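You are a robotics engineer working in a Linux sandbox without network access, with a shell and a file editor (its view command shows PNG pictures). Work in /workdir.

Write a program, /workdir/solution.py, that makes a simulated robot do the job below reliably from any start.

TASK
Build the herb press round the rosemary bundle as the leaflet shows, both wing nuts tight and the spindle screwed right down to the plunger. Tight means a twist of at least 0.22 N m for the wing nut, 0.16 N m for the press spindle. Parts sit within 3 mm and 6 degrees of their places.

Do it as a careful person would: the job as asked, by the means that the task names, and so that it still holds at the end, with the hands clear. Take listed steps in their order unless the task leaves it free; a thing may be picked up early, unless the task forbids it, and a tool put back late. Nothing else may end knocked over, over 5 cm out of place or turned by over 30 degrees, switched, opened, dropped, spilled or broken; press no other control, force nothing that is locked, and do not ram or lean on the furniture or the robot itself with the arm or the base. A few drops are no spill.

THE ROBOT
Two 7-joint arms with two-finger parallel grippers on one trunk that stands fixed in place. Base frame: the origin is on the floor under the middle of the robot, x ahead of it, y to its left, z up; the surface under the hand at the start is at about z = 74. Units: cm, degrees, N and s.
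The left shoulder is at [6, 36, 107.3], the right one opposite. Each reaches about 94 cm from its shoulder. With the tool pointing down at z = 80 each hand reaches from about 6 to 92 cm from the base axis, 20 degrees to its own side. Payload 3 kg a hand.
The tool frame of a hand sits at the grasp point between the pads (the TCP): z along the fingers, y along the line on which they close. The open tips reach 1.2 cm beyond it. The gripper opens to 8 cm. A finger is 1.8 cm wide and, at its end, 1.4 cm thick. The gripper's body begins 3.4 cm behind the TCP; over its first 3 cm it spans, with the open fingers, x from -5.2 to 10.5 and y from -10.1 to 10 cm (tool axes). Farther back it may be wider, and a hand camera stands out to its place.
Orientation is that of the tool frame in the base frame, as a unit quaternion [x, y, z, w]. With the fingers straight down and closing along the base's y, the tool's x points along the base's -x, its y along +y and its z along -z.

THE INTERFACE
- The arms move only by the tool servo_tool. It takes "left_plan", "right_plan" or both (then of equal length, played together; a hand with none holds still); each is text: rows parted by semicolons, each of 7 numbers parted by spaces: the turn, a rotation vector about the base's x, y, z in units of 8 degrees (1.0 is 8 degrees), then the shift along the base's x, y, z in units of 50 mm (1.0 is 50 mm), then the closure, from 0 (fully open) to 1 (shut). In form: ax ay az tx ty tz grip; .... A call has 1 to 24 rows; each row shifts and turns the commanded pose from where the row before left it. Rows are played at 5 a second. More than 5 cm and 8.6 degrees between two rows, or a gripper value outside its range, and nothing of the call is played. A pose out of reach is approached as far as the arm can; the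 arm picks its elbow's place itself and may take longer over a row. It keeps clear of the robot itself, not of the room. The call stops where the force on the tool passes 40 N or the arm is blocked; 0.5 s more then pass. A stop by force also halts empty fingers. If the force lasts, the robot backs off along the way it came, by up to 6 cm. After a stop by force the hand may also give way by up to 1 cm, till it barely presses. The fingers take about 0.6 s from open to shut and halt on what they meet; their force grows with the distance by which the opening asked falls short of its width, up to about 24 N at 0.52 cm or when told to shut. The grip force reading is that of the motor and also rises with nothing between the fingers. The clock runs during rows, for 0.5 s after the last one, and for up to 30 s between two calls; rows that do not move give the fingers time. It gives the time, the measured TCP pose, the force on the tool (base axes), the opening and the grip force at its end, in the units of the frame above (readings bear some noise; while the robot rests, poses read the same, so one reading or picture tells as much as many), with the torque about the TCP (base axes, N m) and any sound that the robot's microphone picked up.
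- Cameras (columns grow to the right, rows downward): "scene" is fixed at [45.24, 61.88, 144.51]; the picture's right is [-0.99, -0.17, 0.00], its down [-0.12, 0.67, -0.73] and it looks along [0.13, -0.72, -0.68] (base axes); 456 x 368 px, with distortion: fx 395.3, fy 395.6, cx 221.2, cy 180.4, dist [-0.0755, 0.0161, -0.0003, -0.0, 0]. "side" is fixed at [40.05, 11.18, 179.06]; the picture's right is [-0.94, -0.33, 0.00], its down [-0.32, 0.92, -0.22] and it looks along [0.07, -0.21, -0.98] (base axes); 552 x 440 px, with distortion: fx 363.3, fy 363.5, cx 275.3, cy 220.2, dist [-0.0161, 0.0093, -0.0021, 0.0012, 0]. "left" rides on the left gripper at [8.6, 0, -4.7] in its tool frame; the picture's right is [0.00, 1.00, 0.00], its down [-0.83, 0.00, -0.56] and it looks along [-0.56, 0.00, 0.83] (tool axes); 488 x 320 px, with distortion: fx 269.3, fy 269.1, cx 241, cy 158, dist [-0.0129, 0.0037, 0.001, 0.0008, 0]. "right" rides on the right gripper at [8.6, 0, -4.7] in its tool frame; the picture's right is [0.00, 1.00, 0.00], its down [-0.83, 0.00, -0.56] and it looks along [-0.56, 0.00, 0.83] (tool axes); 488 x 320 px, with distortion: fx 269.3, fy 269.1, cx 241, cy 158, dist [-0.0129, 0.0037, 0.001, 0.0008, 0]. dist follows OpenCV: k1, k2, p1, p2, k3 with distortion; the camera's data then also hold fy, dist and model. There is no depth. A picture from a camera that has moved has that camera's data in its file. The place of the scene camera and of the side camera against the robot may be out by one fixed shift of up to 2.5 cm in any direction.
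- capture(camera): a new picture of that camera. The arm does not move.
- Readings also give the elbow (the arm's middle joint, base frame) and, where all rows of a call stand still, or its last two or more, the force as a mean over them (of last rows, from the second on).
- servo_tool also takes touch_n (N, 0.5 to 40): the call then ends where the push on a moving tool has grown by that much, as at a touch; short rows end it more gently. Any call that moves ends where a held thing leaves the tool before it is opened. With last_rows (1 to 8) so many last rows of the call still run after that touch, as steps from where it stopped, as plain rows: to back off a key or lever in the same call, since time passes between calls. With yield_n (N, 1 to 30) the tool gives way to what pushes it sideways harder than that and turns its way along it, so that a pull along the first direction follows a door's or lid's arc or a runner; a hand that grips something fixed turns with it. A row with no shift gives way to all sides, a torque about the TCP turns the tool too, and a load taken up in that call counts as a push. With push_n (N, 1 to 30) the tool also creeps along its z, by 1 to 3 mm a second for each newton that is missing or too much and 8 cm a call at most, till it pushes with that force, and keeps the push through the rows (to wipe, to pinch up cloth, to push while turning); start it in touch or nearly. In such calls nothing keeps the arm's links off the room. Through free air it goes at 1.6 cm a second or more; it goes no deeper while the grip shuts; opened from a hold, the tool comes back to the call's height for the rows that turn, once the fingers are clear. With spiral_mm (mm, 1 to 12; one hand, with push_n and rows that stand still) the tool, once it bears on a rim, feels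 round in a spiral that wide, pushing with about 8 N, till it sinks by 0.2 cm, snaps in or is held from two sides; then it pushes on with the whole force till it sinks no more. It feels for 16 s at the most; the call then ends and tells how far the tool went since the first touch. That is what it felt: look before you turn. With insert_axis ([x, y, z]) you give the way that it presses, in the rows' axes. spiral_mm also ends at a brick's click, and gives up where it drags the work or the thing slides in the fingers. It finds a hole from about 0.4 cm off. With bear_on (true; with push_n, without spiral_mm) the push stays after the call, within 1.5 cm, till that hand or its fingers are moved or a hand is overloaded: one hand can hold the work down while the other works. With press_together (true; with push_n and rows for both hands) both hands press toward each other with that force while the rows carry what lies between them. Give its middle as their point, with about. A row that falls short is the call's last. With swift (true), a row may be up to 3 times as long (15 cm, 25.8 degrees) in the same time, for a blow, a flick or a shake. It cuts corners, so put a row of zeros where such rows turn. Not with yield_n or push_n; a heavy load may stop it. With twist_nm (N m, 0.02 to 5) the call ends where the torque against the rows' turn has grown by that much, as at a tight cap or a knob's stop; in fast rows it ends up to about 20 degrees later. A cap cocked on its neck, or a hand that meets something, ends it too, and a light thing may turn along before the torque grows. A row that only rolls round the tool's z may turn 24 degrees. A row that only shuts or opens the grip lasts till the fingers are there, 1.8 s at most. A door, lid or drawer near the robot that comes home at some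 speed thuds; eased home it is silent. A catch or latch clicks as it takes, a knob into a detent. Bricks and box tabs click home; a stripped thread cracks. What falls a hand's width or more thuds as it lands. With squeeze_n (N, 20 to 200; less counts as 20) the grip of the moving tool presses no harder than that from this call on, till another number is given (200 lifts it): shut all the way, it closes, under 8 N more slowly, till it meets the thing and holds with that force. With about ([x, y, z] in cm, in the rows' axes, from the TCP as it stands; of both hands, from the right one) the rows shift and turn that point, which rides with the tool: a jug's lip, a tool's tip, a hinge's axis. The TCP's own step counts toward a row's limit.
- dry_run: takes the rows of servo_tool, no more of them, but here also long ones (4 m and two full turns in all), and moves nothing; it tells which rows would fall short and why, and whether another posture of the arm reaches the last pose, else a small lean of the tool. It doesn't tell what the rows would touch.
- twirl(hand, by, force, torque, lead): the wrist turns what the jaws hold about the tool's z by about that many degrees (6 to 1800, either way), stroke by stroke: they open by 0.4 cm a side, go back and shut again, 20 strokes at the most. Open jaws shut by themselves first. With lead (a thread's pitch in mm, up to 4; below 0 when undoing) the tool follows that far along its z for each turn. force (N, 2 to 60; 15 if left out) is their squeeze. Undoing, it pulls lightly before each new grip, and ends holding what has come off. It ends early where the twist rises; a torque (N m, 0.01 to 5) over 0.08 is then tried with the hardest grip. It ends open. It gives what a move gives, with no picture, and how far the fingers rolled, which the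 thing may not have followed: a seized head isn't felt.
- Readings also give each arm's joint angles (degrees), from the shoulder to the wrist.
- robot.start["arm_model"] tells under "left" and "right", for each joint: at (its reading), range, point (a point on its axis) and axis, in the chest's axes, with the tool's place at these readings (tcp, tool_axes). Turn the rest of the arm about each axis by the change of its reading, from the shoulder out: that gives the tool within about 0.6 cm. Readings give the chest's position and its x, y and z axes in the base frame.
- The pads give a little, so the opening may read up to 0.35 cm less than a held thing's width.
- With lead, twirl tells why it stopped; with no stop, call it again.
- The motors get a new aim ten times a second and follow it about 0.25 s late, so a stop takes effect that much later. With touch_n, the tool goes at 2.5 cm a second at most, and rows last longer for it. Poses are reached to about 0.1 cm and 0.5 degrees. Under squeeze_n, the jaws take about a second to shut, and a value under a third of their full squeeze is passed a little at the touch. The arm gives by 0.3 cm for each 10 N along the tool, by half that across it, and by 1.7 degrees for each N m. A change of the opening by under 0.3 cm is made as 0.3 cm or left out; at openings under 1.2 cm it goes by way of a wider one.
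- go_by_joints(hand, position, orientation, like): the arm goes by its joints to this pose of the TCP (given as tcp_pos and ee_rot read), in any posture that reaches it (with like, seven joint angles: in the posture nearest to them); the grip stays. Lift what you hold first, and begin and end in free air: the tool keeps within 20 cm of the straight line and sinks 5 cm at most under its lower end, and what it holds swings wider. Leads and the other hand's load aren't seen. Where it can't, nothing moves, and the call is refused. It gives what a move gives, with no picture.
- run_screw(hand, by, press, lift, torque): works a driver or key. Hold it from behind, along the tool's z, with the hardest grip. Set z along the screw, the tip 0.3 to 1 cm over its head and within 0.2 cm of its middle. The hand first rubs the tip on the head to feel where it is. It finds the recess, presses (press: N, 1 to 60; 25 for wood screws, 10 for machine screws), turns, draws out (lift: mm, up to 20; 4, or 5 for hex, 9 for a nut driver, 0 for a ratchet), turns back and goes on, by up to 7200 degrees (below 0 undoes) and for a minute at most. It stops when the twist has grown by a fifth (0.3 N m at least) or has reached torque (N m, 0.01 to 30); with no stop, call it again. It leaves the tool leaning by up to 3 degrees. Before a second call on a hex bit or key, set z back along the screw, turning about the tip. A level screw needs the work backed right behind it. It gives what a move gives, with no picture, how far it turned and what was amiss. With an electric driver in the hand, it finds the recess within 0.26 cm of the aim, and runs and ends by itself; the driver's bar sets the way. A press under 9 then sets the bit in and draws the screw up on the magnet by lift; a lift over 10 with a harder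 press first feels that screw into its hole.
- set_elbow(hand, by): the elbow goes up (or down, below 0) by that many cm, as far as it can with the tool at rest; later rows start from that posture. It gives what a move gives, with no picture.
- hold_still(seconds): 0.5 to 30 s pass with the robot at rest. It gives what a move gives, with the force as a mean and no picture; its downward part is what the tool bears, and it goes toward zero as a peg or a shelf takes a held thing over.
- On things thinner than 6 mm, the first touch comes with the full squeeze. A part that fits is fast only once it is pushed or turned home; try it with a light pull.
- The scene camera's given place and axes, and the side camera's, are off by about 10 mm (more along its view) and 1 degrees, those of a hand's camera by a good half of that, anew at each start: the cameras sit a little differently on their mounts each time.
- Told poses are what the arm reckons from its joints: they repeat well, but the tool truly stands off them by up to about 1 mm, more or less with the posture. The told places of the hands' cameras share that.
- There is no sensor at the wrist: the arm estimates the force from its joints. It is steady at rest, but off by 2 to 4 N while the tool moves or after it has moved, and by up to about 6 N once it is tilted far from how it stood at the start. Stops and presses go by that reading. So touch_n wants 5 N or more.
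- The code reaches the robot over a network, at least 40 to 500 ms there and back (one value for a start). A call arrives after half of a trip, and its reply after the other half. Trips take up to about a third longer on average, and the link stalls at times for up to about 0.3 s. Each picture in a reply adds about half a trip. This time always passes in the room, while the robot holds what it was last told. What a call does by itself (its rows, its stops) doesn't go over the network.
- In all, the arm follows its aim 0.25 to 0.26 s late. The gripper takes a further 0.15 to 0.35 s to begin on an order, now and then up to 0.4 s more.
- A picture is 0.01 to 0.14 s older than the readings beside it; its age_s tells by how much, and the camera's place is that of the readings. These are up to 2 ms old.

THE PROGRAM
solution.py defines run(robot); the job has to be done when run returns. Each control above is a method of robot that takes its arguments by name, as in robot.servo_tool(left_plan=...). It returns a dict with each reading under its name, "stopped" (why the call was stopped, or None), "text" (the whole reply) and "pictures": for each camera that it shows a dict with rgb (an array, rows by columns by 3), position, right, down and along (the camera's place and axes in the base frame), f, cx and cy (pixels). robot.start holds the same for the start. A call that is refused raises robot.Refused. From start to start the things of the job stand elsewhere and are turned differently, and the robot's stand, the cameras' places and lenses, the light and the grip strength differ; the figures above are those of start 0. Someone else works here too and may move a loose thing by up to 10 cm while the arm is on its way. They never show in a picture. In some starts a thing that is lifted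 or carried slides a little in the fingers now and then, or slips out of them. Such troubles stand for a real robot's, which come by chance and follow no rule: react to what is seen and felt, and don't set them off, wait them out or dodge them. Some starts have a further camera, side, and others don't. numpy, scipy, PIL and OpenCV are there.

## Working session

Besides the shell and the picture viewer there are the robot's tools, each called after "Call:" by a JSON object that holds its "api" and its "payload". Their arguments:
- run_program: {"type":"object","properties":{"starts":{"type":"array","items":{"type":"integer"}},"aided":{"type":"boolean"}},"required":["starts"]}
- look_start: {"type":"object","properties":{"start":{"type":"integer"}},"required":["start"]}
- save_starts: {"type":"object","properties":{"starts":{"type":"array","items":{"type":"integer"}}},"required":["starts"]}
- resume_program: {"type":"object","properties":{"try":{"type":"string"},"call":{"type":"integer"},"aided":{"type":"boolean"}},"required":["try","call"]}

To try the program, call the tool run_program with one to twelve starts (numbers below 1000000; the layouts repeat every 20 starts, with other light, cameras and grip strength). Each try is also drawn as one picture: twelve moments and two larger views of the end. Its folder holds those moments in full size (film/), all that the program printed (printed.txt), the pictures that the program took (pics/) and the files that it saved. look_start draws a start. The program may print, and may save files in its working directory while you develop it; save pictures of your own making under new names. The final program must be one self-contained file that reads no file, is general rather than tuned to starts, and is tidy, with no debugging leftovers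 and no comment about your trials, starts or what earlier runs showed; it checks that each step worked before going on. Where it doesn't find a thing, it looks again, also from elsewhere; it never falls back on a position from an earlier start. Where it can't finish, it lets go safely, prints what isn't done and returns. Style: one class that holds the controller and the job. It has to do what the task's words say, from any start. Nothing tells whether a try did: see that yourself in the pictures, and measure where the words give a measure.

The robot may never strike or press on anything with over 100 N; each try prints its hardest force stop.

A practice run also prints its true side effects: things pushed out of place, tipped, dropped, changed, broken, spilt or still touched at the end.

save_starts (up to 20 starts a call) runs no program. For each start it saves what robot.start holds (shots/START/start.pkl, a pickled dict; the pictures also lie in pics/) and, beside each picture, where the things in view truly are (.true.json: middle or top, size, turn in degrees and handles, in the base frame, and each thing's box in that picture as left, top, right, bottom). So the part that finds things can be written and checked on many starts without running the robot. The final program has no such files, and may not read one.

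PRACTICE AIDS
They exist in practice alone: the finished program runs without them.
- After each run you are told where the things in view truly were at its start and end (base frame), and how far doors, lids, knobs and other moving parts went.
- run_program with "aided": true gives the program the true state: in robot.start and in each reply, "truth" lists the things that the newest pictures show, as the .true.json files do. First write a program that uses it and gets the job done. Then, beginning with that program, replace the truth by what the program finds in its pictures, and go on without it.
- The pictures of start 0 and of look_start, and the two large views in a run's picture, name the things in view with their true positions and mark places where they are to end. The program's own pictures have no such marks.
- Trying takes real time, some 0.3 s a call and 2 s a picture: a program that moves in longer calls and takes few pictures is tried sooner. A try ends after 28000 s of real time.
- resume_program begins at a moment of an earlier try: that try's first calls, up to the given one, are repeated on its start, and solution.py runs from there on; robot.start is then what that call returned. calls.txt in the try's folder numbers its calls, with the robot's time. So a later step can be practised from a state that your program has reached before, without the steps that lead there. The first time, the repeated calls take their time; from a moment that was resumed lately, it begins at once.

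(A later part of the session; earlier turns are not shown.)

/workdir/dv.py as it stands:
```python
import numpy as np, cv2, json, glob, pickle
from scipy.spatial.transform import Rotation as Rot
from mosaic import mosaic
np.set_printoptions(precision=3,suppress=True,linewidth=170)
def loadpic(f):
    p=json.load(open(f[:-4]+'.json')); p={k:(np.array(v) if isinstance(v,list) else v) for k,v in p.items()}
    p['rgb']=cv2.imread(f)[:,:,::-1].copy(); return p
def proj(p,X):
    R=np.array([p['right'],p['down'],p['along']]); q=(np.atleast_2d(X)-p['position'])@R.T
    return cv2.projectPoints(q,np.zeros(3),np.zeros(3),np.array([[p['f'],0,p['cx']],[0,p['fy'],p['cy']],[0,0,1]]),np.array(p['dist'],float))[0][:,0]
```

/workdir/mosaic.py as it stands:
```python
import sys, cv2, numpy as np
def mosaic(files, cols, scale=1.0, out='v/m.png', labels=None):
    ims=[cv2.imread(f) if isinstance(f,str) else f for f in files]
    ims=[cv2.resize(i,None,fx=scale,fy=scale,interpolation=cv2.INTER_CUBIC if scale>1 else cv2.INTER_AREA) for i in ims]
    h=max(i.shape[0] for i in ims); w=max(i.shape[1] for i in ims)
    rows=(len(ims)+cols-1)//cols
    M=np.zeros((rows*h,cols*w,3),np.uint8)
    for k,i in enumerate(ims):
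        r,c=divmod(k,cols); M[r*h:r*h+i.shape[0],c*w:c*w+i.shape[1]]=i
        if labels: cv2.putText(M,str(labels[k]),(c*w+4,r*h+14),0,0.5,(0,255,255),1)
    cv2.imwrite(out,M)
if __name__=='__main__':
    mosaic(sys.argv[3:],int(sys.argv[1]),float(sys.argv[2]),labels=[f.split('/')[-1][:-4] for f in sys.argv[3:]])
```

View /workdir/v/a.png

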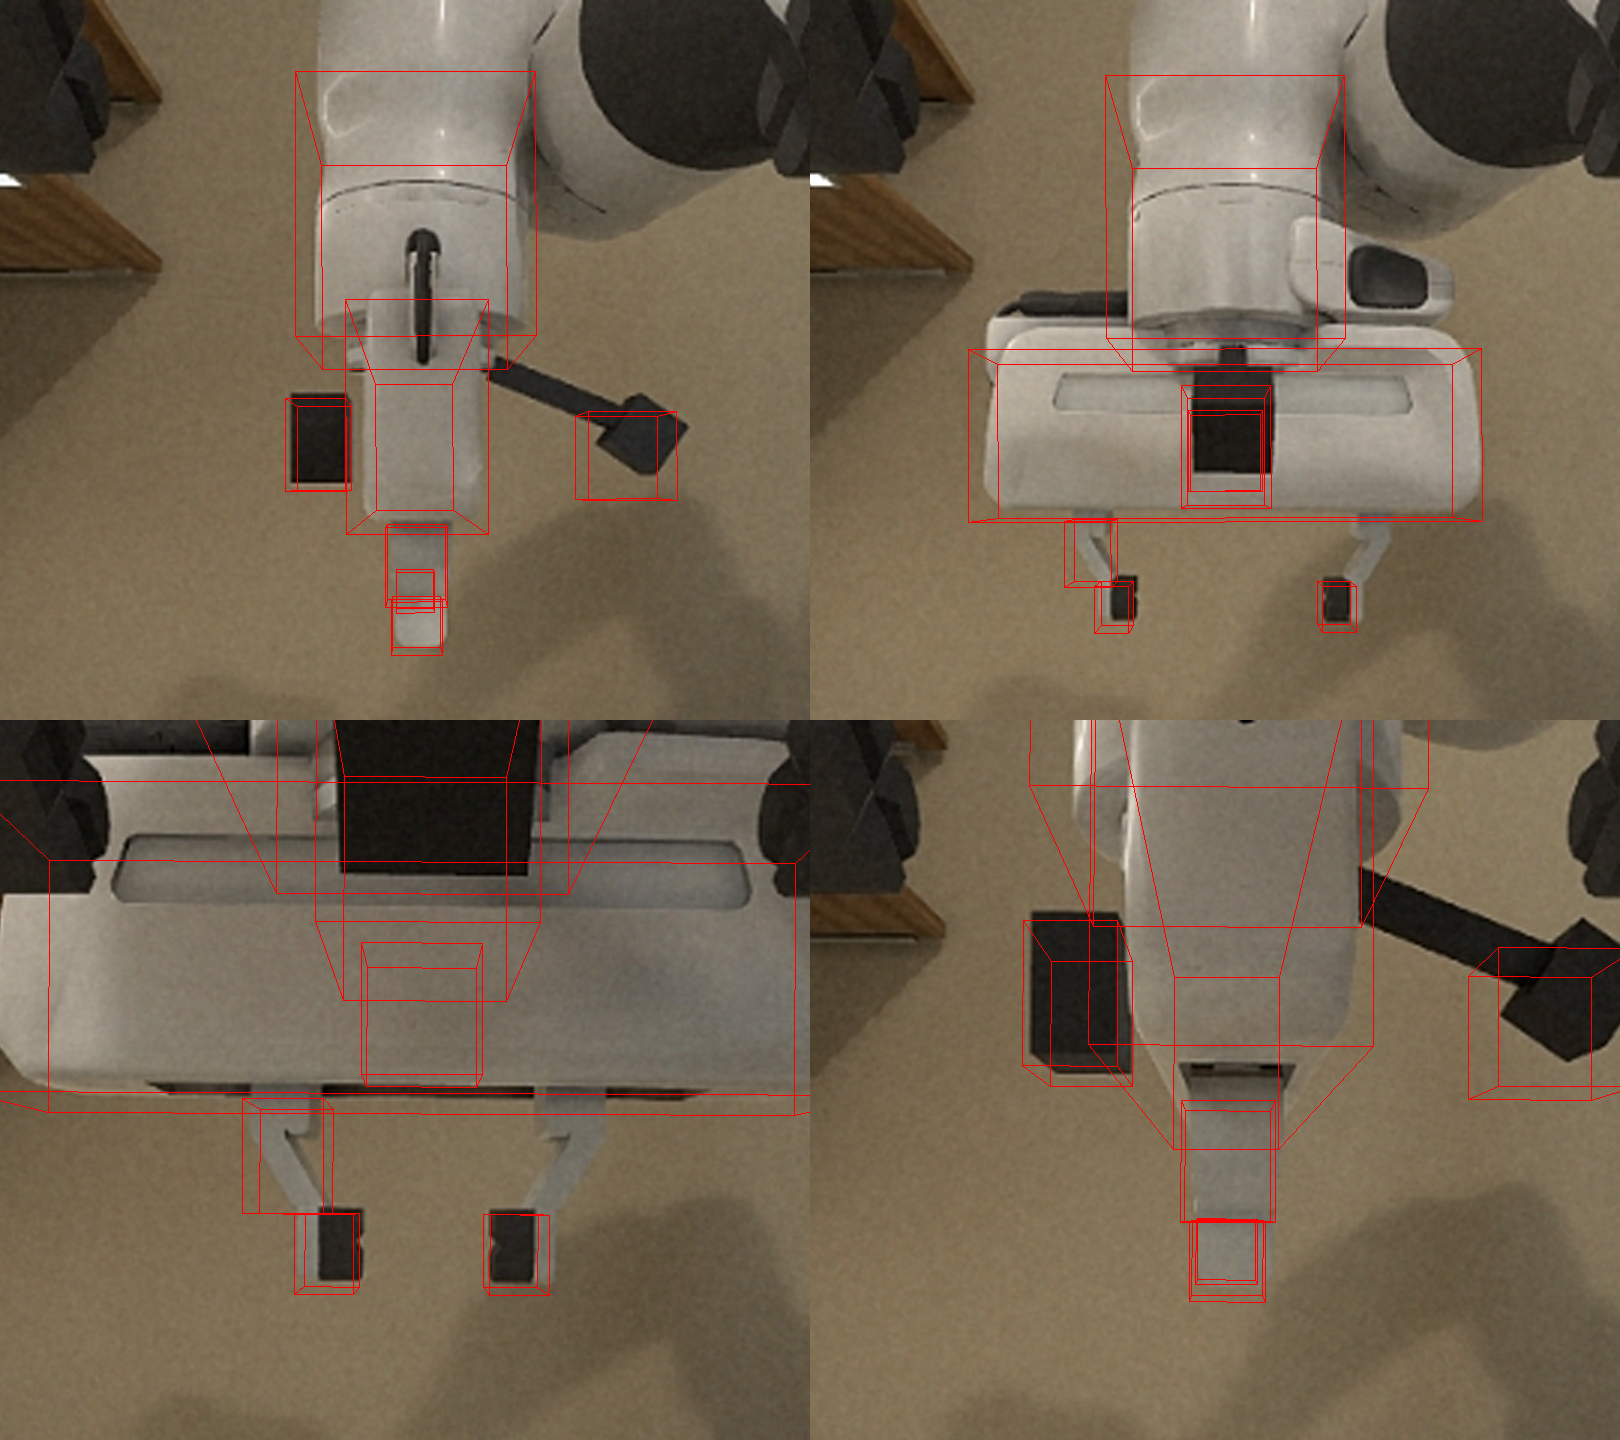

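```bash
cd /workdir
mkdir -p src dev; cat > src/10_head.py <<'E'
"""Builds the herb press round the rosemary bundle, in the order of its leaflet.

Lengths are in cm and angles in degrees. Poses are 4 x 4 matrices in the robot's base frame,
unless a name says that they are relative to the tool or to the press.
"""
import re

import cv2
import numpy as np
from scipy.spatial.transform import Rotation

HANDS = ("left", "right")
X, Y, Z = np.eye(3)


def unit(v):
    v = np.asarray(v, float)
    return v / np.maximum(np.linalg.norm(v, axis=-1, keepdims=True), 1e-9)


def pose(at=(0, 0, 0), turn=(0, 0, 0)):
    """The pose at a point, turned by a rotation vector or a rotation matrix."""
    turn = np.asarray(turn, float)
    out = np.eye(4)
    out[:3, :3] = turn if turn.ndim == 2 else cv2.Rodrigues(np.radians(turn))[0]
    out[:3, 3] = at
    return out


def frame(at, z, x):
    """The pose at a point with the given z axis and its x axis as near to x as can be."""
    z = unit(z)
    x = unit(x - z * np.dot(x, z))
    return pose(at, np.column_stack([x, np.cross(z, x), z]))


def inverse(a):
    return pose(-a[:3, :3].T @ a[:3, 3], a[:3, :3].T)


def apply(a, points):
    return np.asarray(points, float) @ a[:3, :3].T + a[:3, 3]


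def shifted(a, by):
    return pose(a[:3, 3] + by, a[:3, :3])


def turned(a, turn, about):
    """The pose turned about a point by a rotation vector."""
    return pose(about, turn) @ pose(-np.asarray(about, float)) @ a


def turn_between(a, b):
    return Rotation.from_matrix(b[:3, :3] @ a[:3, :3].T).as_rotvec(degrees=True)


def heading(angle):
    return np.array([np.cos(np.radians(angle)), np.sin(np.radians(angle)), 0.0])


def bearing(v):
    return np.degrees(np.arctan2(v[1], v[0]))


def angle_between(u, v):
    return np.degrees(np.arccos(np.clip(np.dot(unit(u), unit(v)), -1, 1)))


def wrap(angle, period=360.0):
    return (angle + period / 2) % period - period / 2


def hand_down(at, yaw=0.0):
    """The tool pointing down; at yaw 0 its camera is on the robot's side."""
    return frame(at, -Z, -heading(yaw))


def swing_twist(tool):
    """Splits a tool's orientation into its lean from straight down and its yaw."""
    z = tool[:3, 2]
    lean = unit(np.cross(-Z, z)) * angle_between(-Z, z)
    return lean, bearing(-(pose(turn=-lean) @ tool)[:3, 0])


E
cat > dev/base0.py <<'E'
import pickle
class Unfinished(Exception): pass
CAM=frame([8.6,0,-4.7],[-.5625,0,.8268],Y)
class Dev0:
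    def __init__(s,robot):
        s.robot=robot; s.now=robot.start; s.log=[]; s.grip={h:(0 if s.now[h+'_finger_force']<8 else 1) for h in HANDS}
        for h in HANDS:
            if s.grip[h]==0: s.grip[h]=max(0,1-s.width(h)/8)
        s.truth={}; s.note(robot.start)
    def note(s,r):
        if 'truth' in r:
            T={}
            for t in r['truth']: T.setdefault(t['name'],[]).append(t)
            s.truth.update(T)
    def tool(s,h): return pose(s.now[h+'_tcp_pos'],Rotation.from_quat(s.now[h+'_ee_rot']).as_matrix())
    def width(s,h): return s.now[h+'_gripper_width']
    def call(s,name,**k):
        r=getattr(s.robot,name)(**k)
        if 'left_tcp_pos' in r: s.now=r
        s.note(r); return r
    def say(s,h,tag=''):
        n=s.now; extra=[l for l in n['text'].split('\n') if not re.match(r'(time_s|left_|right_|chest|truth|\w+ joints allow)',l)]
        print(f"{tag} t={n['time_s']} p={n[h+'_tcp_pos']} F={n[h+'_ft_force']} M={n[h+'_moment']} w={n[h+'_gripper_width']} g={n[h+'_finger_force']} q7={n[h+'_joint angles'][6]}",n['stopped'] or '',' | '.join(extra)[:400])
    def rows(s,h,rows,**k):
        for i in range(0,len(rows),24):
            s.call('servo_tool',**{h+'_plan':';'.join(' '.join(f'{v:.5f}' for v in [*(np.array(r[:3])/8),*(np.array(r[3:6])/5),s.grip[h]]) for r in rows[i:i+24])},**k)
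            if s.now['stopped']: break
    def yaw(s,h,T):
        y=swing_twist(T)[1]; az=bearing(T[:3,3]-np.array([6,36 if h=='left' else -36,0]))
        return wrap(y-az-45)+az+45
    def move(s,h,T,step=4.5,turn=8,**k):
        A=s.tool(h); l0,l1=swing_twist(A)[0],swing_twist(T)[0]; y0,y1=s.yaw(h,A),s.yaw(h,T)
        n=int(np.ceil(max(np.linalg.norm(T[:3,3]-A[:3,3])/step,(abs(y1-y0)+np.linalg.norm(l1-l0))/turn,1)))
        P=[pose(A[:3,3]+(T[:3,3]-A[:3,3])*f,l0+(l1-l0)*f)@hand_down([0,0,0],y0+(y1-y0)*f) for f in np.linspace(0,1,n+1)]
        s.rows(h,[[*turn_between(a,b),*(b[:3,3]-a[:3,3])] for a,b in zip(P,P[1:])],**k)
        e=np.linalg.norm(s.tool(h)[:3,3]-T[:3,3])
        if s.now['stopped'] or e>0.4: s.say(h,f'MOVE err {e:.2f}')
    def by(s,h,d,**k): s.move(h,shifted(s.tool(h),d),**k)
    def travel(s,h,T,z=97):
        A=s.tool(h)
        if A[2,3]<z-1: s.move(h,shifted(A,[0,0,z-A[2,3]]))
        s.move(h,shifted(T,[0,0,max(0,z-T[2,3])]))
        if T[2,3]<z: s.move(h,T)
    def jaw(s,h,w,**k):
        s.grip[h]=1-w/8; s.rows(h,[[0]*6],**k)
    def shot(s,h,tag=''):
        r=s.call('capture',camera=h); s.log.append(dict(tag=tag,cam=h,pic=r['pictures'][h],now={k:v for k,v in s.now.items() if k not in('pictures','truth')},truth=r.get('truth'))); return r
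    def lookpose(s,c,az,el,d,roll=0):
        al=heading(az)*np.cos(np.radians(el))-Z*np.sin(np.radians(el))
        return frame(np.array(c)-al*d,al,heading(az+90))@pose(turn=[0,0,roll])@inverse(CAM)
    def T(s,name,i=0): return np.array(s.truth[name][i]['centre'])
    def save(s): pickle.dump(s.log,open('log.pkl','wb'))
E
cat > dev/collect1.py <<'E'
def run(robot):
    s=Dev0(robot)
    try:
        b=s.T('press base'); b[2]=78
        for h in HANDS:
            o='right' if h=='left' else 'left'; sg=1 if h=='left' else -1
            s.travel(o,hand_down([40,-45*sg,104]))
            for az,el,d,roll in ((0,56,36,0),(0,90,30,0),(-sg*50,56,36,0),(-sg*100,60,36,0),(sg*40,70,34,0),(0,90,30,-90),(0,40,42,0),(-sg*90,45,40,0)):
                s.move(h,s.lookpose(b,az,el,d,roll)); s.shot(h,'press base')
            s.jaw(h,3); s.shot(h,'fingers'); s.jaw(h,0); s.shot(h,'fingers'); s.jaw(h,8)
            for n in (('drip pan','drain disc','sieve tube','rosemary bundle','red plunger') if h=='left' else ('wing nut','press spindle','wooden crossbar','black sleeve')):
                c=s.T(n)
                for az,el,d in ((0,85,21),(-sg*60,50,25),(0,35,30)):
                    T=s.lookpose(c,az,el,d); s.travel(h,T,z=95); s.shot(h,n); c=s.T(n) if n!='wing nut' else c
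        h='right'
        s.travel(h,hand_down([50,-35,100]))
        for i in range(3):
            s.rows(h,[[0]*6]); s.say(h,'zero')
        for i in range(6):
            s.rows(h,[[0,0,0,0.03,0,0]]); s.say(h,'x+0.03')
        print(s.call('dry_run',right_plan='0 0 0 8 0 0 0')['text']); print(s.call('dry_run',right_plan='0 0 -20 0 0 0 0'));print(s.call('dry_run',right_plan='0 0 2 0 0 0 0'))
    finally: s.save()
E
cat > build.py <<'E'
import sys,glob
parts=sys.argv[1:]
out=''
for p in parts:
    for f in sorted(glob.glob(p)): out+=open(f).read()
open('solution.py','w').write(out)
compile(out,'solution.py','exec')
E
python3 build.py src/10_head.py dev/base0.py dev/collect1.py
```

```text
(no output)
```

Call:
{"api": "run_program", "payload": {"starts": [2], "aided": true}}

```text
start 2: the program ran to its end; ended at 229 s after 158 calls; force stops 0; side effects: none; picture: runs/005_start2/film.png
truly, at the start (base frame, cm): press base middle [59.2, 6.9, 81.5], turned -162.0 degrees; drip pan middle [41.6, 32.2, 76.4], turned 89.0 degrees; drain disc middle [61.1, 45.4, 75.8], turned 11.0 degrees; sieve tube middle [52.5, 36.2, 77.8], turned -72.0 degrees; rosemary bundle middle [61.4, 36.2, 77.3], turned -134.0 degrees; red plunger middle [61.3, 27.1, 76.5], turned 116.0 degrees; wooden crossbar middle [44.9, -23.6, 75.7], turned 104.0 degrees; black sleeve middle [63.3, -22.2, 80.3], turned -99.0 degrees; black sleeve middle [62.2, -29.1, 80.3], turned -99.0 degrees; wing nut middle [54.5, -18.2, 75.6], turned -127.0 degrees; wing nut middle [56.0, -29.5, 75.6], turned -130.0 degrees; press spindle middle [72.4, -31.3, 75.9], turned 174.0 degrees; parts board middle [55.0, -30.0, 76.1], turned -99.0 degrees; parts board middle [51.7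, 36.3, 74.4], turned -90.0 degrees
truly, at the end (base frame, cm): press base middle [59.2, 6.9, 81.5], turned -162.0 degrees; drip pan middle [41.6, 32.2, 76.4], turned 89.0 degrees; drain disc middle [61.1, 45.4, 75.8], turned 11.0 degrees; sieve tube middle [52.5, 36.2, 77.8], turned -72.0 degrees; rosemary bundle middle [61.4, 36.2, 77.3], turned -134.0 degrees; red plunger middle [61.3, 27.1, 76.5], turned 116.0 degrees; wooden crossbar middle [44.9, -23.6, 75.7], turned 104.0 degrees; black sleeve middle [63.3, -22.2, 80.3], turned -99.0 degrees; black sleeve middle [62.2, -29.1, 80.3], turned -99.0 degrees; wing nut middle [54.5, -18.2, 75.6], turned -127.0 degrees; wing nut middle [56.0, -29.5, 75.6], turned -130.0 degrees; press spindle middle [72.4, -31.3, 75.9], turned 174.0 degrees; parts board middle [55.0, -30.0, 76.1], turned -99.0 degrees; parts board middle [51.7, 36.3, 74.4], turned -90.0 degrees; folded teal t-shirt middle [60.4, 74.6, 76.9], turned -89.0 degrees
.0, 31.0, 4.3], 'yaw': -99.0, 'tilt': 0, 'foot_top_z': [74.0, 78.3]}, {'name': 'parts board', 'centre': [51.7, 36.3, 74.4], 'size': [27.0, 31.0, 0.8], 'yaw': -90.0, 'tilt': 0, 'foot_top_z': [74.0, 74.8]}, {'name': 'folded teal t-shirt', 'centre': [60.4, 74.6, 76.9], 'size': [28.6, 37.2, 2.0], 'yaw': -89.0, 'tilt': 0, 'foot_top_z': [76.0, 77.9]}], 'pictures': {}}
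{'stopped': None, 'text': 'every row is in reach', 'every row is in reach': '', 'truth': [{'name': 'press base', 'centre': [59.2, 6.9, 81.5], 'size': [20.0, 12.8, 15.0], 'yaw': -162.0, 'tilt': 0, 'foot_top_z': [74.0, 89.0]}, {'name': 'drip pan', 'centre': [41.6, 32.2, 76.4], 'size': [10.2, 10.2, 3.2], 'yaw': 89.0, 'tilt': 0, 'foot_top_z': [74.8, 78.0]}, {'name': 'drain disc', 'centre': [61.1, 45.4, 75.8], 'size': [6.0, 6.0, 2.1], 'yaw': 11.0, 'tilt': 0, 'foot_top_z': [74.8, 76.9]}, {'name': 'sieve tube', 'centre': [52.5, 36.2, 77.8], 'size': [5.0, 5.0, 6.0], 'yaw': -72.0, 'tilt': 0, 'foot_top_z': [74.8, 80.8]}, {'name': 'rosemary bundle', 'centre': [61.4, 36.2, 77.3], 'size': [4.1, 4.1, 5.0], 'yaw': -134.0, 'tilt': 0, 'foot_top_z': [74.8, 79.8]}, {'name': 'red plunger', 'centre': [61.3, 27.1, 76.5], 'size': [4.3, 4.3, 3.4], 'yaw': 116.0, 'tilt': 0, 'foot_top_z': [74.8, 78.2]}, {'name': 'wooden crossbar', 'centre': [44.9, -23.6, 75.7], 'size': [19.0, 3.2, 1.8], 'yaw': 104.0, 'tilt': 0, 'foot_top_z': [74.8, 76.6]}, {'name': 'black sleeve', 'centre': [63.3, -22.2, 80.3], 'size': [1.9, 1.9, 11.0], 'yaw': -99.0, 'tilt': 0, 'foot_top_z': [74.8, 85.8]}, {'name': 'black sleeve', 'centre': [62.2, -29.1, 80.3], 'size': [1.9, 1.9, 11.0], 'yaw': -99.0, 'tilt': 0, 'foot_top_z': [74.8, 85.8]}, {'name': 'wing nut', 'centre': [54.5, -18.2, 75.6], 'size': [4.0, 1.7, 2.2], 'yaw': -127.0, 'tilt': 90, 'foot_top_z': [74.8, 76.5]}, {'name': 'wing nut', 'centre': [56.0, -29.5, 75.6], 'size': [4.0, 1.7, 2.2], 'yaw': -130.0, 'tilt': 90, 'foot_top_z': [74.8, 76.5]}, {'name': 'press spindle', 'centre': [72.4, -31.3, 75.9], 'size': [4.6, 4.6, 8.2], 'yaw': 174.0, 'tilt': 82, 'foot_top_z': [73.1, 78.8]}, {'name': 'parts board', 'centre': [55.0, -30.0, 76.1], 'size': [27.0, 31.0, 4.3], 'yaw': -99.0, 'tilt':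 0, 'foot_top_z': [74.0, 78.3]}, {'name': 'parts board', 'centre': [51.7, 36.3, 74.4], 'size': [27.0, 31.0, 0.8], 'yaw': -90.0, 'tilt': 0, 'foot_top_z': [74.0, 74.8]}, {'name': 'folded teal t-shirt', 'centre': [60.4, 74.6, 76.9], 'size': [28.6, 37.2, 2.0], 'yaw': -89.0, 'tilt': 0, 'foot_top_z': [76.0, 77.9]}], 'pictures': {}}
```

```bash
cd /workdir; python3 - <<'E'
from dv import *
log=pickle.load(open(glob.glob('runs/005*/log.pkl')[0],'rb'))
for l in log[:8]+log[25:33]:
    p=l['pic']; h=l['cam']; R=Rot.from_quat(l['now'][h+'_ee_rot']).as_matrix(); d=p['position']-l['now'][h+'_tcp_pos']
    print(h,R.T@d-[8.6,0,-4.7],d-R@[8.6,0,-4.7],l['now'][h+'_joint angles'])
mosaic([l['pic']['rgb'][::-1,::-1,::-1] for l in log],8,0.5,'v/a.png',list(range(len(log))))
E
```

```text
left [-0.02  -0.003 -0.01 ] [ 0.02  -0.003  0.01 ] [19.1, -4.3, 15.8, 129.6, 1.3, 54.6, 34.2]
left [-0.011 -0.055  0.161] [-0.082 -0.055 -0.138] [15.3, 46.9, 11.9, 59.1, 6.1, 106.0, 25.7]
left [-0.014 -0.163  0.017] [-0.116 -0.115 -0.017] [7.9, -5.6, 15.8, 131.2, 1.7, 54.2, -27.5]
left [-0.104 -0.142  0.062] [-0.156 -0.074 -0.069] [6.5, 8.5, 14.7, 112.6, -7.1, 60.4, -74.9]
left [0.062 0.032 0.07 ] [-0.08  -0.025 -0.052] [18.9, 12.6, 10.9, 107.6, 12.0, 65.9, 64.1]
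left [0.012 0.08  0.11 ] [-0.08  -0.072 -0.083] [11.2, 9.0, 7.4, 123.3, 46.4, 46.0, 75.6]
left [ 0.118 -0.056  0.018] [-0.108 -0.056 -0.05 ] [21.3, -25.8, 25.9, 153.4, -1.0, 39.0, 46.7]
left [-0.003 -0.117  0.062] [-0.117 -0.014 -0.06 ] [23.8, 0.9, -15.9, 123.8, 13.4, 54.9, -90.0]
right [-0.011  0.116 -0.082] [0.012 0.117 0.081] [20.7, 12.3, 26.8, 110.1, -6.2, 59.4, 50.3]
right [-0.012  0.132 -0.096] [0.058 0.131 0.078] [27.0, 67.6, 22.5, 22.3, -2.0, 115.2, 39.7]
right [-0.22   0.189 -0.218] [-0.003  0.291  0.217] [6.3, 7.2, 31.2, 116.9, -4.7, 57.2, -10.2]
right [-0.139 -0.074 -0.084] [0.049 0.155 0.074] [4.5, 21.8, 32.1, 97.0, -16.4, 67.1, -58.0]
right [ 0.085  0.139 -0.075] [0.041 0.147 0.093] [22.9, 27.4, 20.0, 88.0, 5.6, 68.7, 79.0]
right [-0.125  0.019 -0.193] [-0.004  0.209  0.097] [43.9, 66.6, 18.2, 24.6, -37.3, 114.9, -37.1]
right [-0.088  0.126 -0.107] [0.056 0.124 0.129] [30.7, -4.8, 26.5, 133.3, -16.4, 43.1, 69.0]
right [-0.185  0.038 -0.053] [-0.038  0.172  0.087] [17.6, 6.1, 4.2, 117.9, 12.1, 52.2, -75.3]
```

View /workdir/v/a.png

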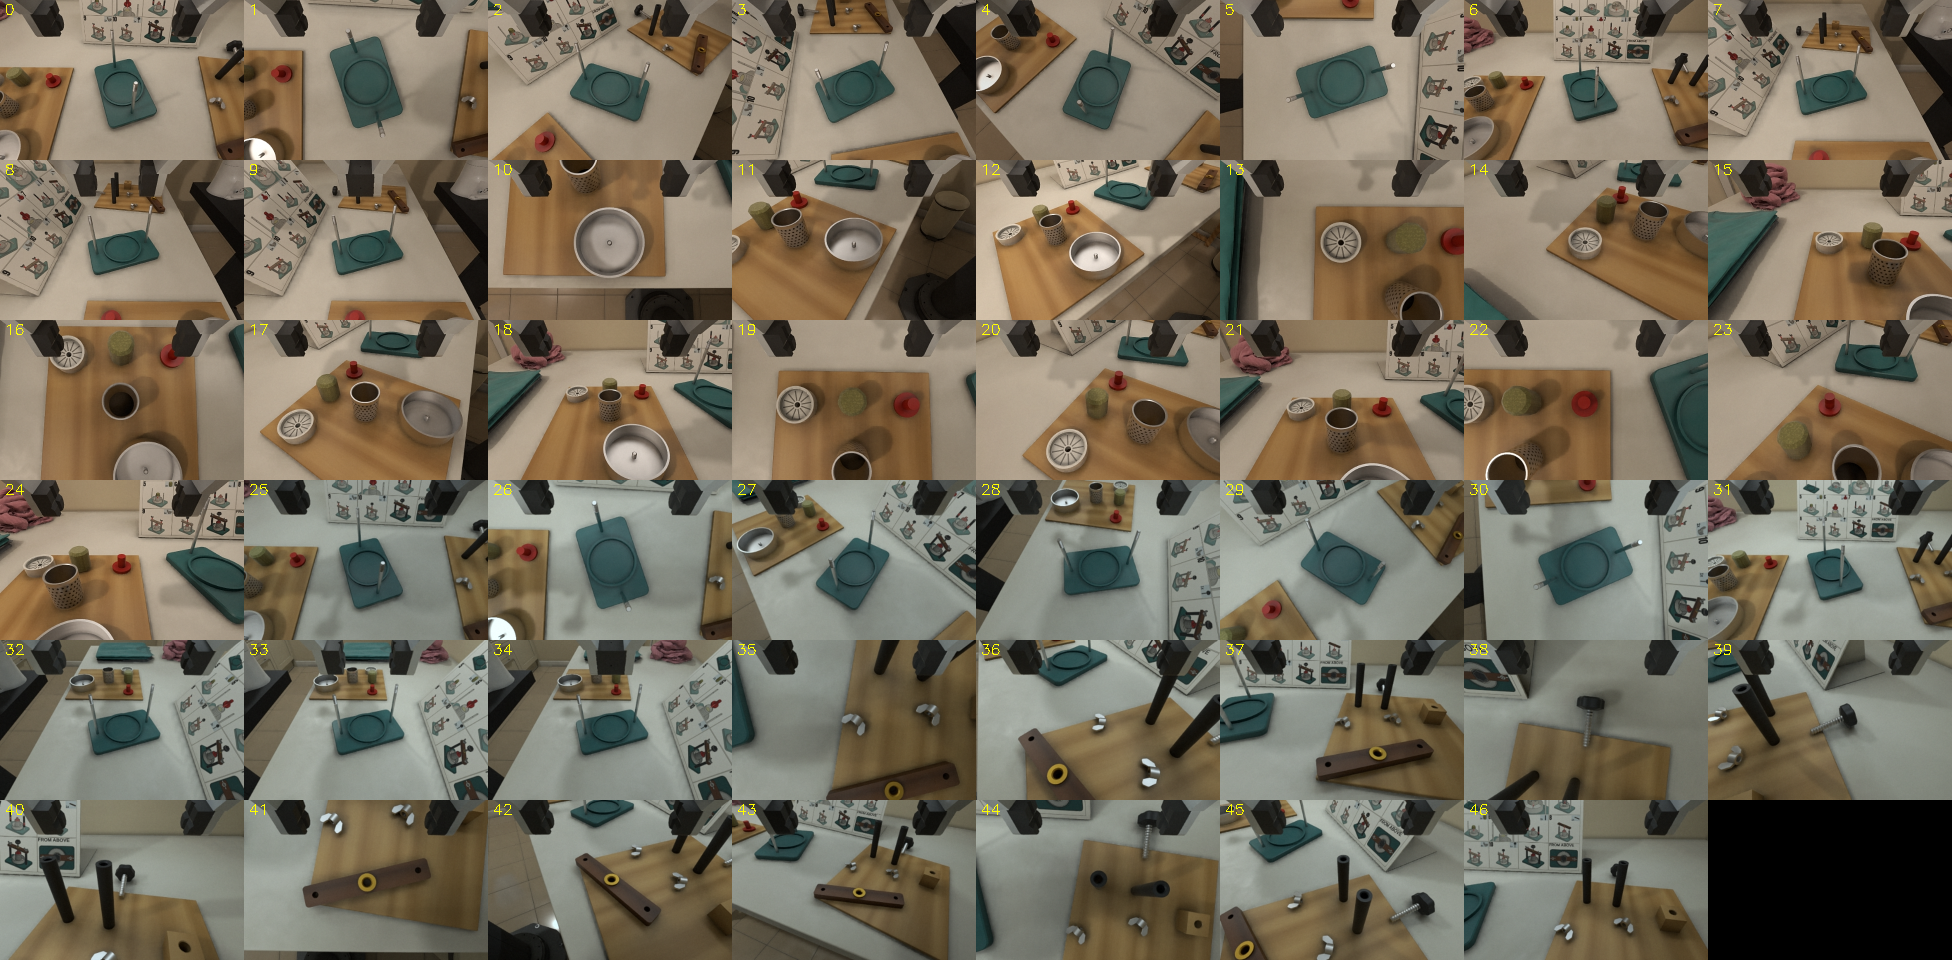

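```bash
cd /workdir; cut -c1-330 runs/005_start2/printed.txt; python3 - <<'E'
from dv import *
log=pickle.load(open(glob.glob('runs/005*/log.pkl')[0],'rb'))
for i in (7,8,9,32,33,34):
    l=log[i];h=l['cam'];print(l['now'][h+'_tcp_pos'],l['now'][h+'_ee_rot'],l['pic']['position'],l['pic']['along'],l['now'][h+'_gripper_width'],l['now'][h+'_finger_force'],l['now']['chest position'])
E
```

```text
MOVE err 8.16 t=50.4 p=[33.88, 36.14, 94.97] F=[1.1, -0.5, 1.0] M=[0.22, 0.21, -0.09] w=8.0 g=0.1 q7=-89.7  left hand out of reach, approached as far as the arm can: row 4 (row 4: joint 2, 4 at its end (1 is at the shoulder); short by 0.4 cm and 2.0 degrees)
MOVE err 8.60 t=51.4 p=[33.95, 36.01, 94.98] F=[0.5, 0.6, 0.1] M=[0.09, 0.08, -0.07] w=8.0 g=0.0 q7=-89.2  left hand out of reach, approached as far as the arm can: row 1 (row 1: joint 2, 4 at its end (1 is at the shoulder); short by 1.2 cm and 5.0 degrees)
MOVE err 0.46 t=81.7 p=[38.07, 36.34, 94.93] F=[-1.3, -1.3, -0.4] M=[0.07, -0.15, -0.2] w=8.0 g=0.0 q7=-52.4  left hand out of reach, approached as far as the arm can: row 10 (row 10: joint 4 at its end (1 is at the shoulder); short by 0.5 cm and 2.0 degrees)
MOVE err 1.06 t=82.6 p=[38.06, 36.29, 94.63] F=[0.5, -0.2, 0.4] M=[-0.07, -0.04, -0.04] w=8.0 g=0.0 q7=-52.2  left hand out of reach, approached as far as the arm can: row 1 (row 1: joint 4 at its end (1 is at the shoulder); short by 1.1 cm and 1.0 degrees)
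MOVE err 2.11 t=123.8 p=[61.61, 6.82, 99.76] F=[-0.4, -0.8, 1.6] M=[0.17, 0.13, -0.23] w=8.0 g=0.1 q7=39.7  right hand out of reach, approached as far as the arm can: row 5 (row 5: the arm is stretched; short by 2.1 cm and 4.0 degrees)
MOVE err 0.44 t=141.1 p=[58.9, 11.12, 99.48] F=[0.8, 0.9, 0.3] M=[0.01, 0.16, -0.12] w=8.0 g=0.0 q7=-37.1  right hand out of reach, approached as far as the arm can: row 22 (row 22: the arm is stretched; short by 0.4 cm and 6.0 degrees)
MOVE err 0.77 t=175.9 p=[75.04, -31.09, 94.96] F=[-1.5, -0.4, 1.1] M=[0.09, -0.09, -0.16] w=8.0 g=0.1 q7=4.8  right hand out of reach, approached as far as the arm can: row 9 (row 9: the arm is stretched; short by 0.8 cm and 1.0 degrees)
MOVE err 2.16 t=177.0 p=[75.37, -31.12, 90.63] F=[-0.5, 0.2, 1.6] M=[-0.1, 0.1, -0.07] w=8.0 g=0.0 q7=4.5  right hand out of reach, approached as far as the arm can: row 2 (row 2: the arm is stretched; short by 2.2 cm and 1.0 degrees)
MOVE err 2.24 t=178.4 p=[75.14, -31.23, 92.77] F=[-0.9, 0.1, 0.4] M=[0.12, 0.08, -0.14] w=8.0 g=0.1 q7=4.5  right hand out of reach, approached as far as the arm can: row 1 (row 1: the arm is stretched; short by 2.2 cm and 0.0 degrees)
MOVE err 4.53 t=202.9 p=[34.05, -25.7, 94.99] F=[1.2, 0.7, 0.4] M=[0.13, 0.28, -0.28] w=8.0 g=0.2 q7=-48.1  right hand out of reach, approached as far as the arm can: row 7 (row 7: joint 2, 4 at its end (1 is at the shoulder); short by 0.7 cm and 3.0 degrees)
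MOVE err 5.57 t=204.0 p=[34.07, -25.52, 94.89] F=[0.4, 0.5, 0.8] M=[0.1, 0.13, -0.2] w=8.0 g=0.0 q7=-47.3  right hand out of reach, approached as far as the arm can: row 1 (row 1: joint 2, 4 at its end (1 is at the shoulder); short by 1.3 cm and 5.0 degrees)
zero t=220.3 p=[50.02, -35.03, 99.97] F=[-2.2, 0.4, -0.5] M=[-0.04, -0.15, -0.17] w=8.0 g=0.0 q7=-44.7  
zero t=221.4 p=[50.02, -35.03, 99.97] F=[-2.2, 0.4, -0.5] M=[-0.04, -0.14, -0.17] w=8.0 g=0.0 q7=-44.7  
zero t=222.3 p=[50.02, -35.03, 99.97] F=[-2.2, 0.3, -0.6] M=[-0.04, -0.12, -0.18] w=8.0 g=0.1 q7=-44.7  
x+0.03 t=223.3 p=[50.02, -35.03, 99.97] F=[-2.3, 0.3, -0.6] M=[-0.03, -0.13, -0.16] w=8.0 g=0.1 q7=-44.7  
x+0.03 t=224.2 p=[50.11, -34.96, 99.98] F=[-2.4, 1.0, -0.3] M=[-0.13, -0.17, -0.18] w=8.0 g=0.0 q7=-44.6  
x+0.03 t=225.2 p=[50.1, -34.96, 99.98] F=[-2.3, 1.1, -0.3] M=[-0.13, -0.17, -0.16] w=8.0 g=0.0 q7=-44.6  
x+0.03 t=226.2 p=[50.1, -34.96, 99.98] F=[-2.3, 1.1, -0.4] M=[-0.13, -0.16, -0.15] w=8.0 g=0.1 q7=-44.6  
x+0.03 t=227.1 p=[50.18, -35.06, 99.97] F=[-2.1, 1.3, -0.4] M=[-0.17, -0.15, -0.19] w=8.0 g=0.0 q7=-44.7  
x+0.03 t=228.2 p=[50.21, -35.03, 99.97] F=[-2.0, 0.9, -0.5] M=[-0.15, -0.12, -0.18] w=8.0 g=0.1 q7=-44.6  
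right hand would fall short: row 1 (row 1: joint 1 at its end (1 is at the shoulder); short by 4.9 cm and 0.0 degrees; no clear posture reaches the last pose from here; it does with the tool turned by [0.0, -30.0, 0.0] degrees about the base axes)
{'stopped': None, 'text': 'every row is in reach', 'every row is in reach': '', 'truth': [{'name': 'press base', 'centre': [59.2, 6.9, 81.5], 'size': [20.0, 12.8, 15.0], 'yaw': -162.0, 'tilt': 0, 'foot_top_z': [74.0, 89.0]}, {'name': 'drip pan', 'centre': [41.6, 32.2, 76.4], 'size': [10.2, 10.2, 3.2], 'yaw': 89.0, 'tilt': 0, 'fo
{'stopped': None, 'text': 'every row is in reach', 'every row is in reach': '', 'truth': [{'name': 'press base', 'centre': [59.2, 6.9, 81.5], 'size': [20.0, 12.8, 15.0], 'yaw': -162.0, 'tilt': 0, 'foot_top_z': [74.0, 89.0]}, {'name': 'drip pan', 'centre': [41.6, 32.2, 76.4], 'size': [10.2, 10.2, 3.2], 'yaw': 89.0, 'tilt': 0, 'fo
[59.21, 25.84, 103.32] [0.705, 0.703, -0.068, 0.064] [ 59.14  35.15 106.28] [-0.005 -0.707 -0.708] 8.0 0.1 [-0.01, 0.02, 107.3]
[59.2, 25.86, 103.29] [0.704, 0.705, -0.066, 0.064] [ 59.12  35.14 106.29] [-0.004 -0.706 -0.708] 3.04 0.1 [-0.0, 0.03, 107.3]
[59.2, 25.86, 103.3] [0.704, 0.705, -0.066, 0.064] [ 59.12  35.14 106.29] [-0.004 -0.706 -0.708] 0.0 23.5 [-0.0, 0.03, 107.3]
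[59.24, -12.19, 103.32] [-0.704, 0.704, 0.065, 0.069] [ 59.18 -21.35 106.4 ] [ 0.007  0.707 -0.707] 8.0 0.0 [-0.0, 0.04, 107.3]
[59.21, -12.15, 103.31] [-0.702, 0.705, 0.064, 0.069] [ 59.16 -21.33 106.41] [ 0.008  0.707 -0.708] 3.04 0.1 [-0.0, 0.03, 107.3]
[59.21, -12.15, 103.31] [-0.702, 0.705, 0.064, 0.069] [ 59.16 -21.33 106.41] [ 0.008  0.707 -0.708] 0.0 23.5 [-0.0, 0.03, 107.3]
```

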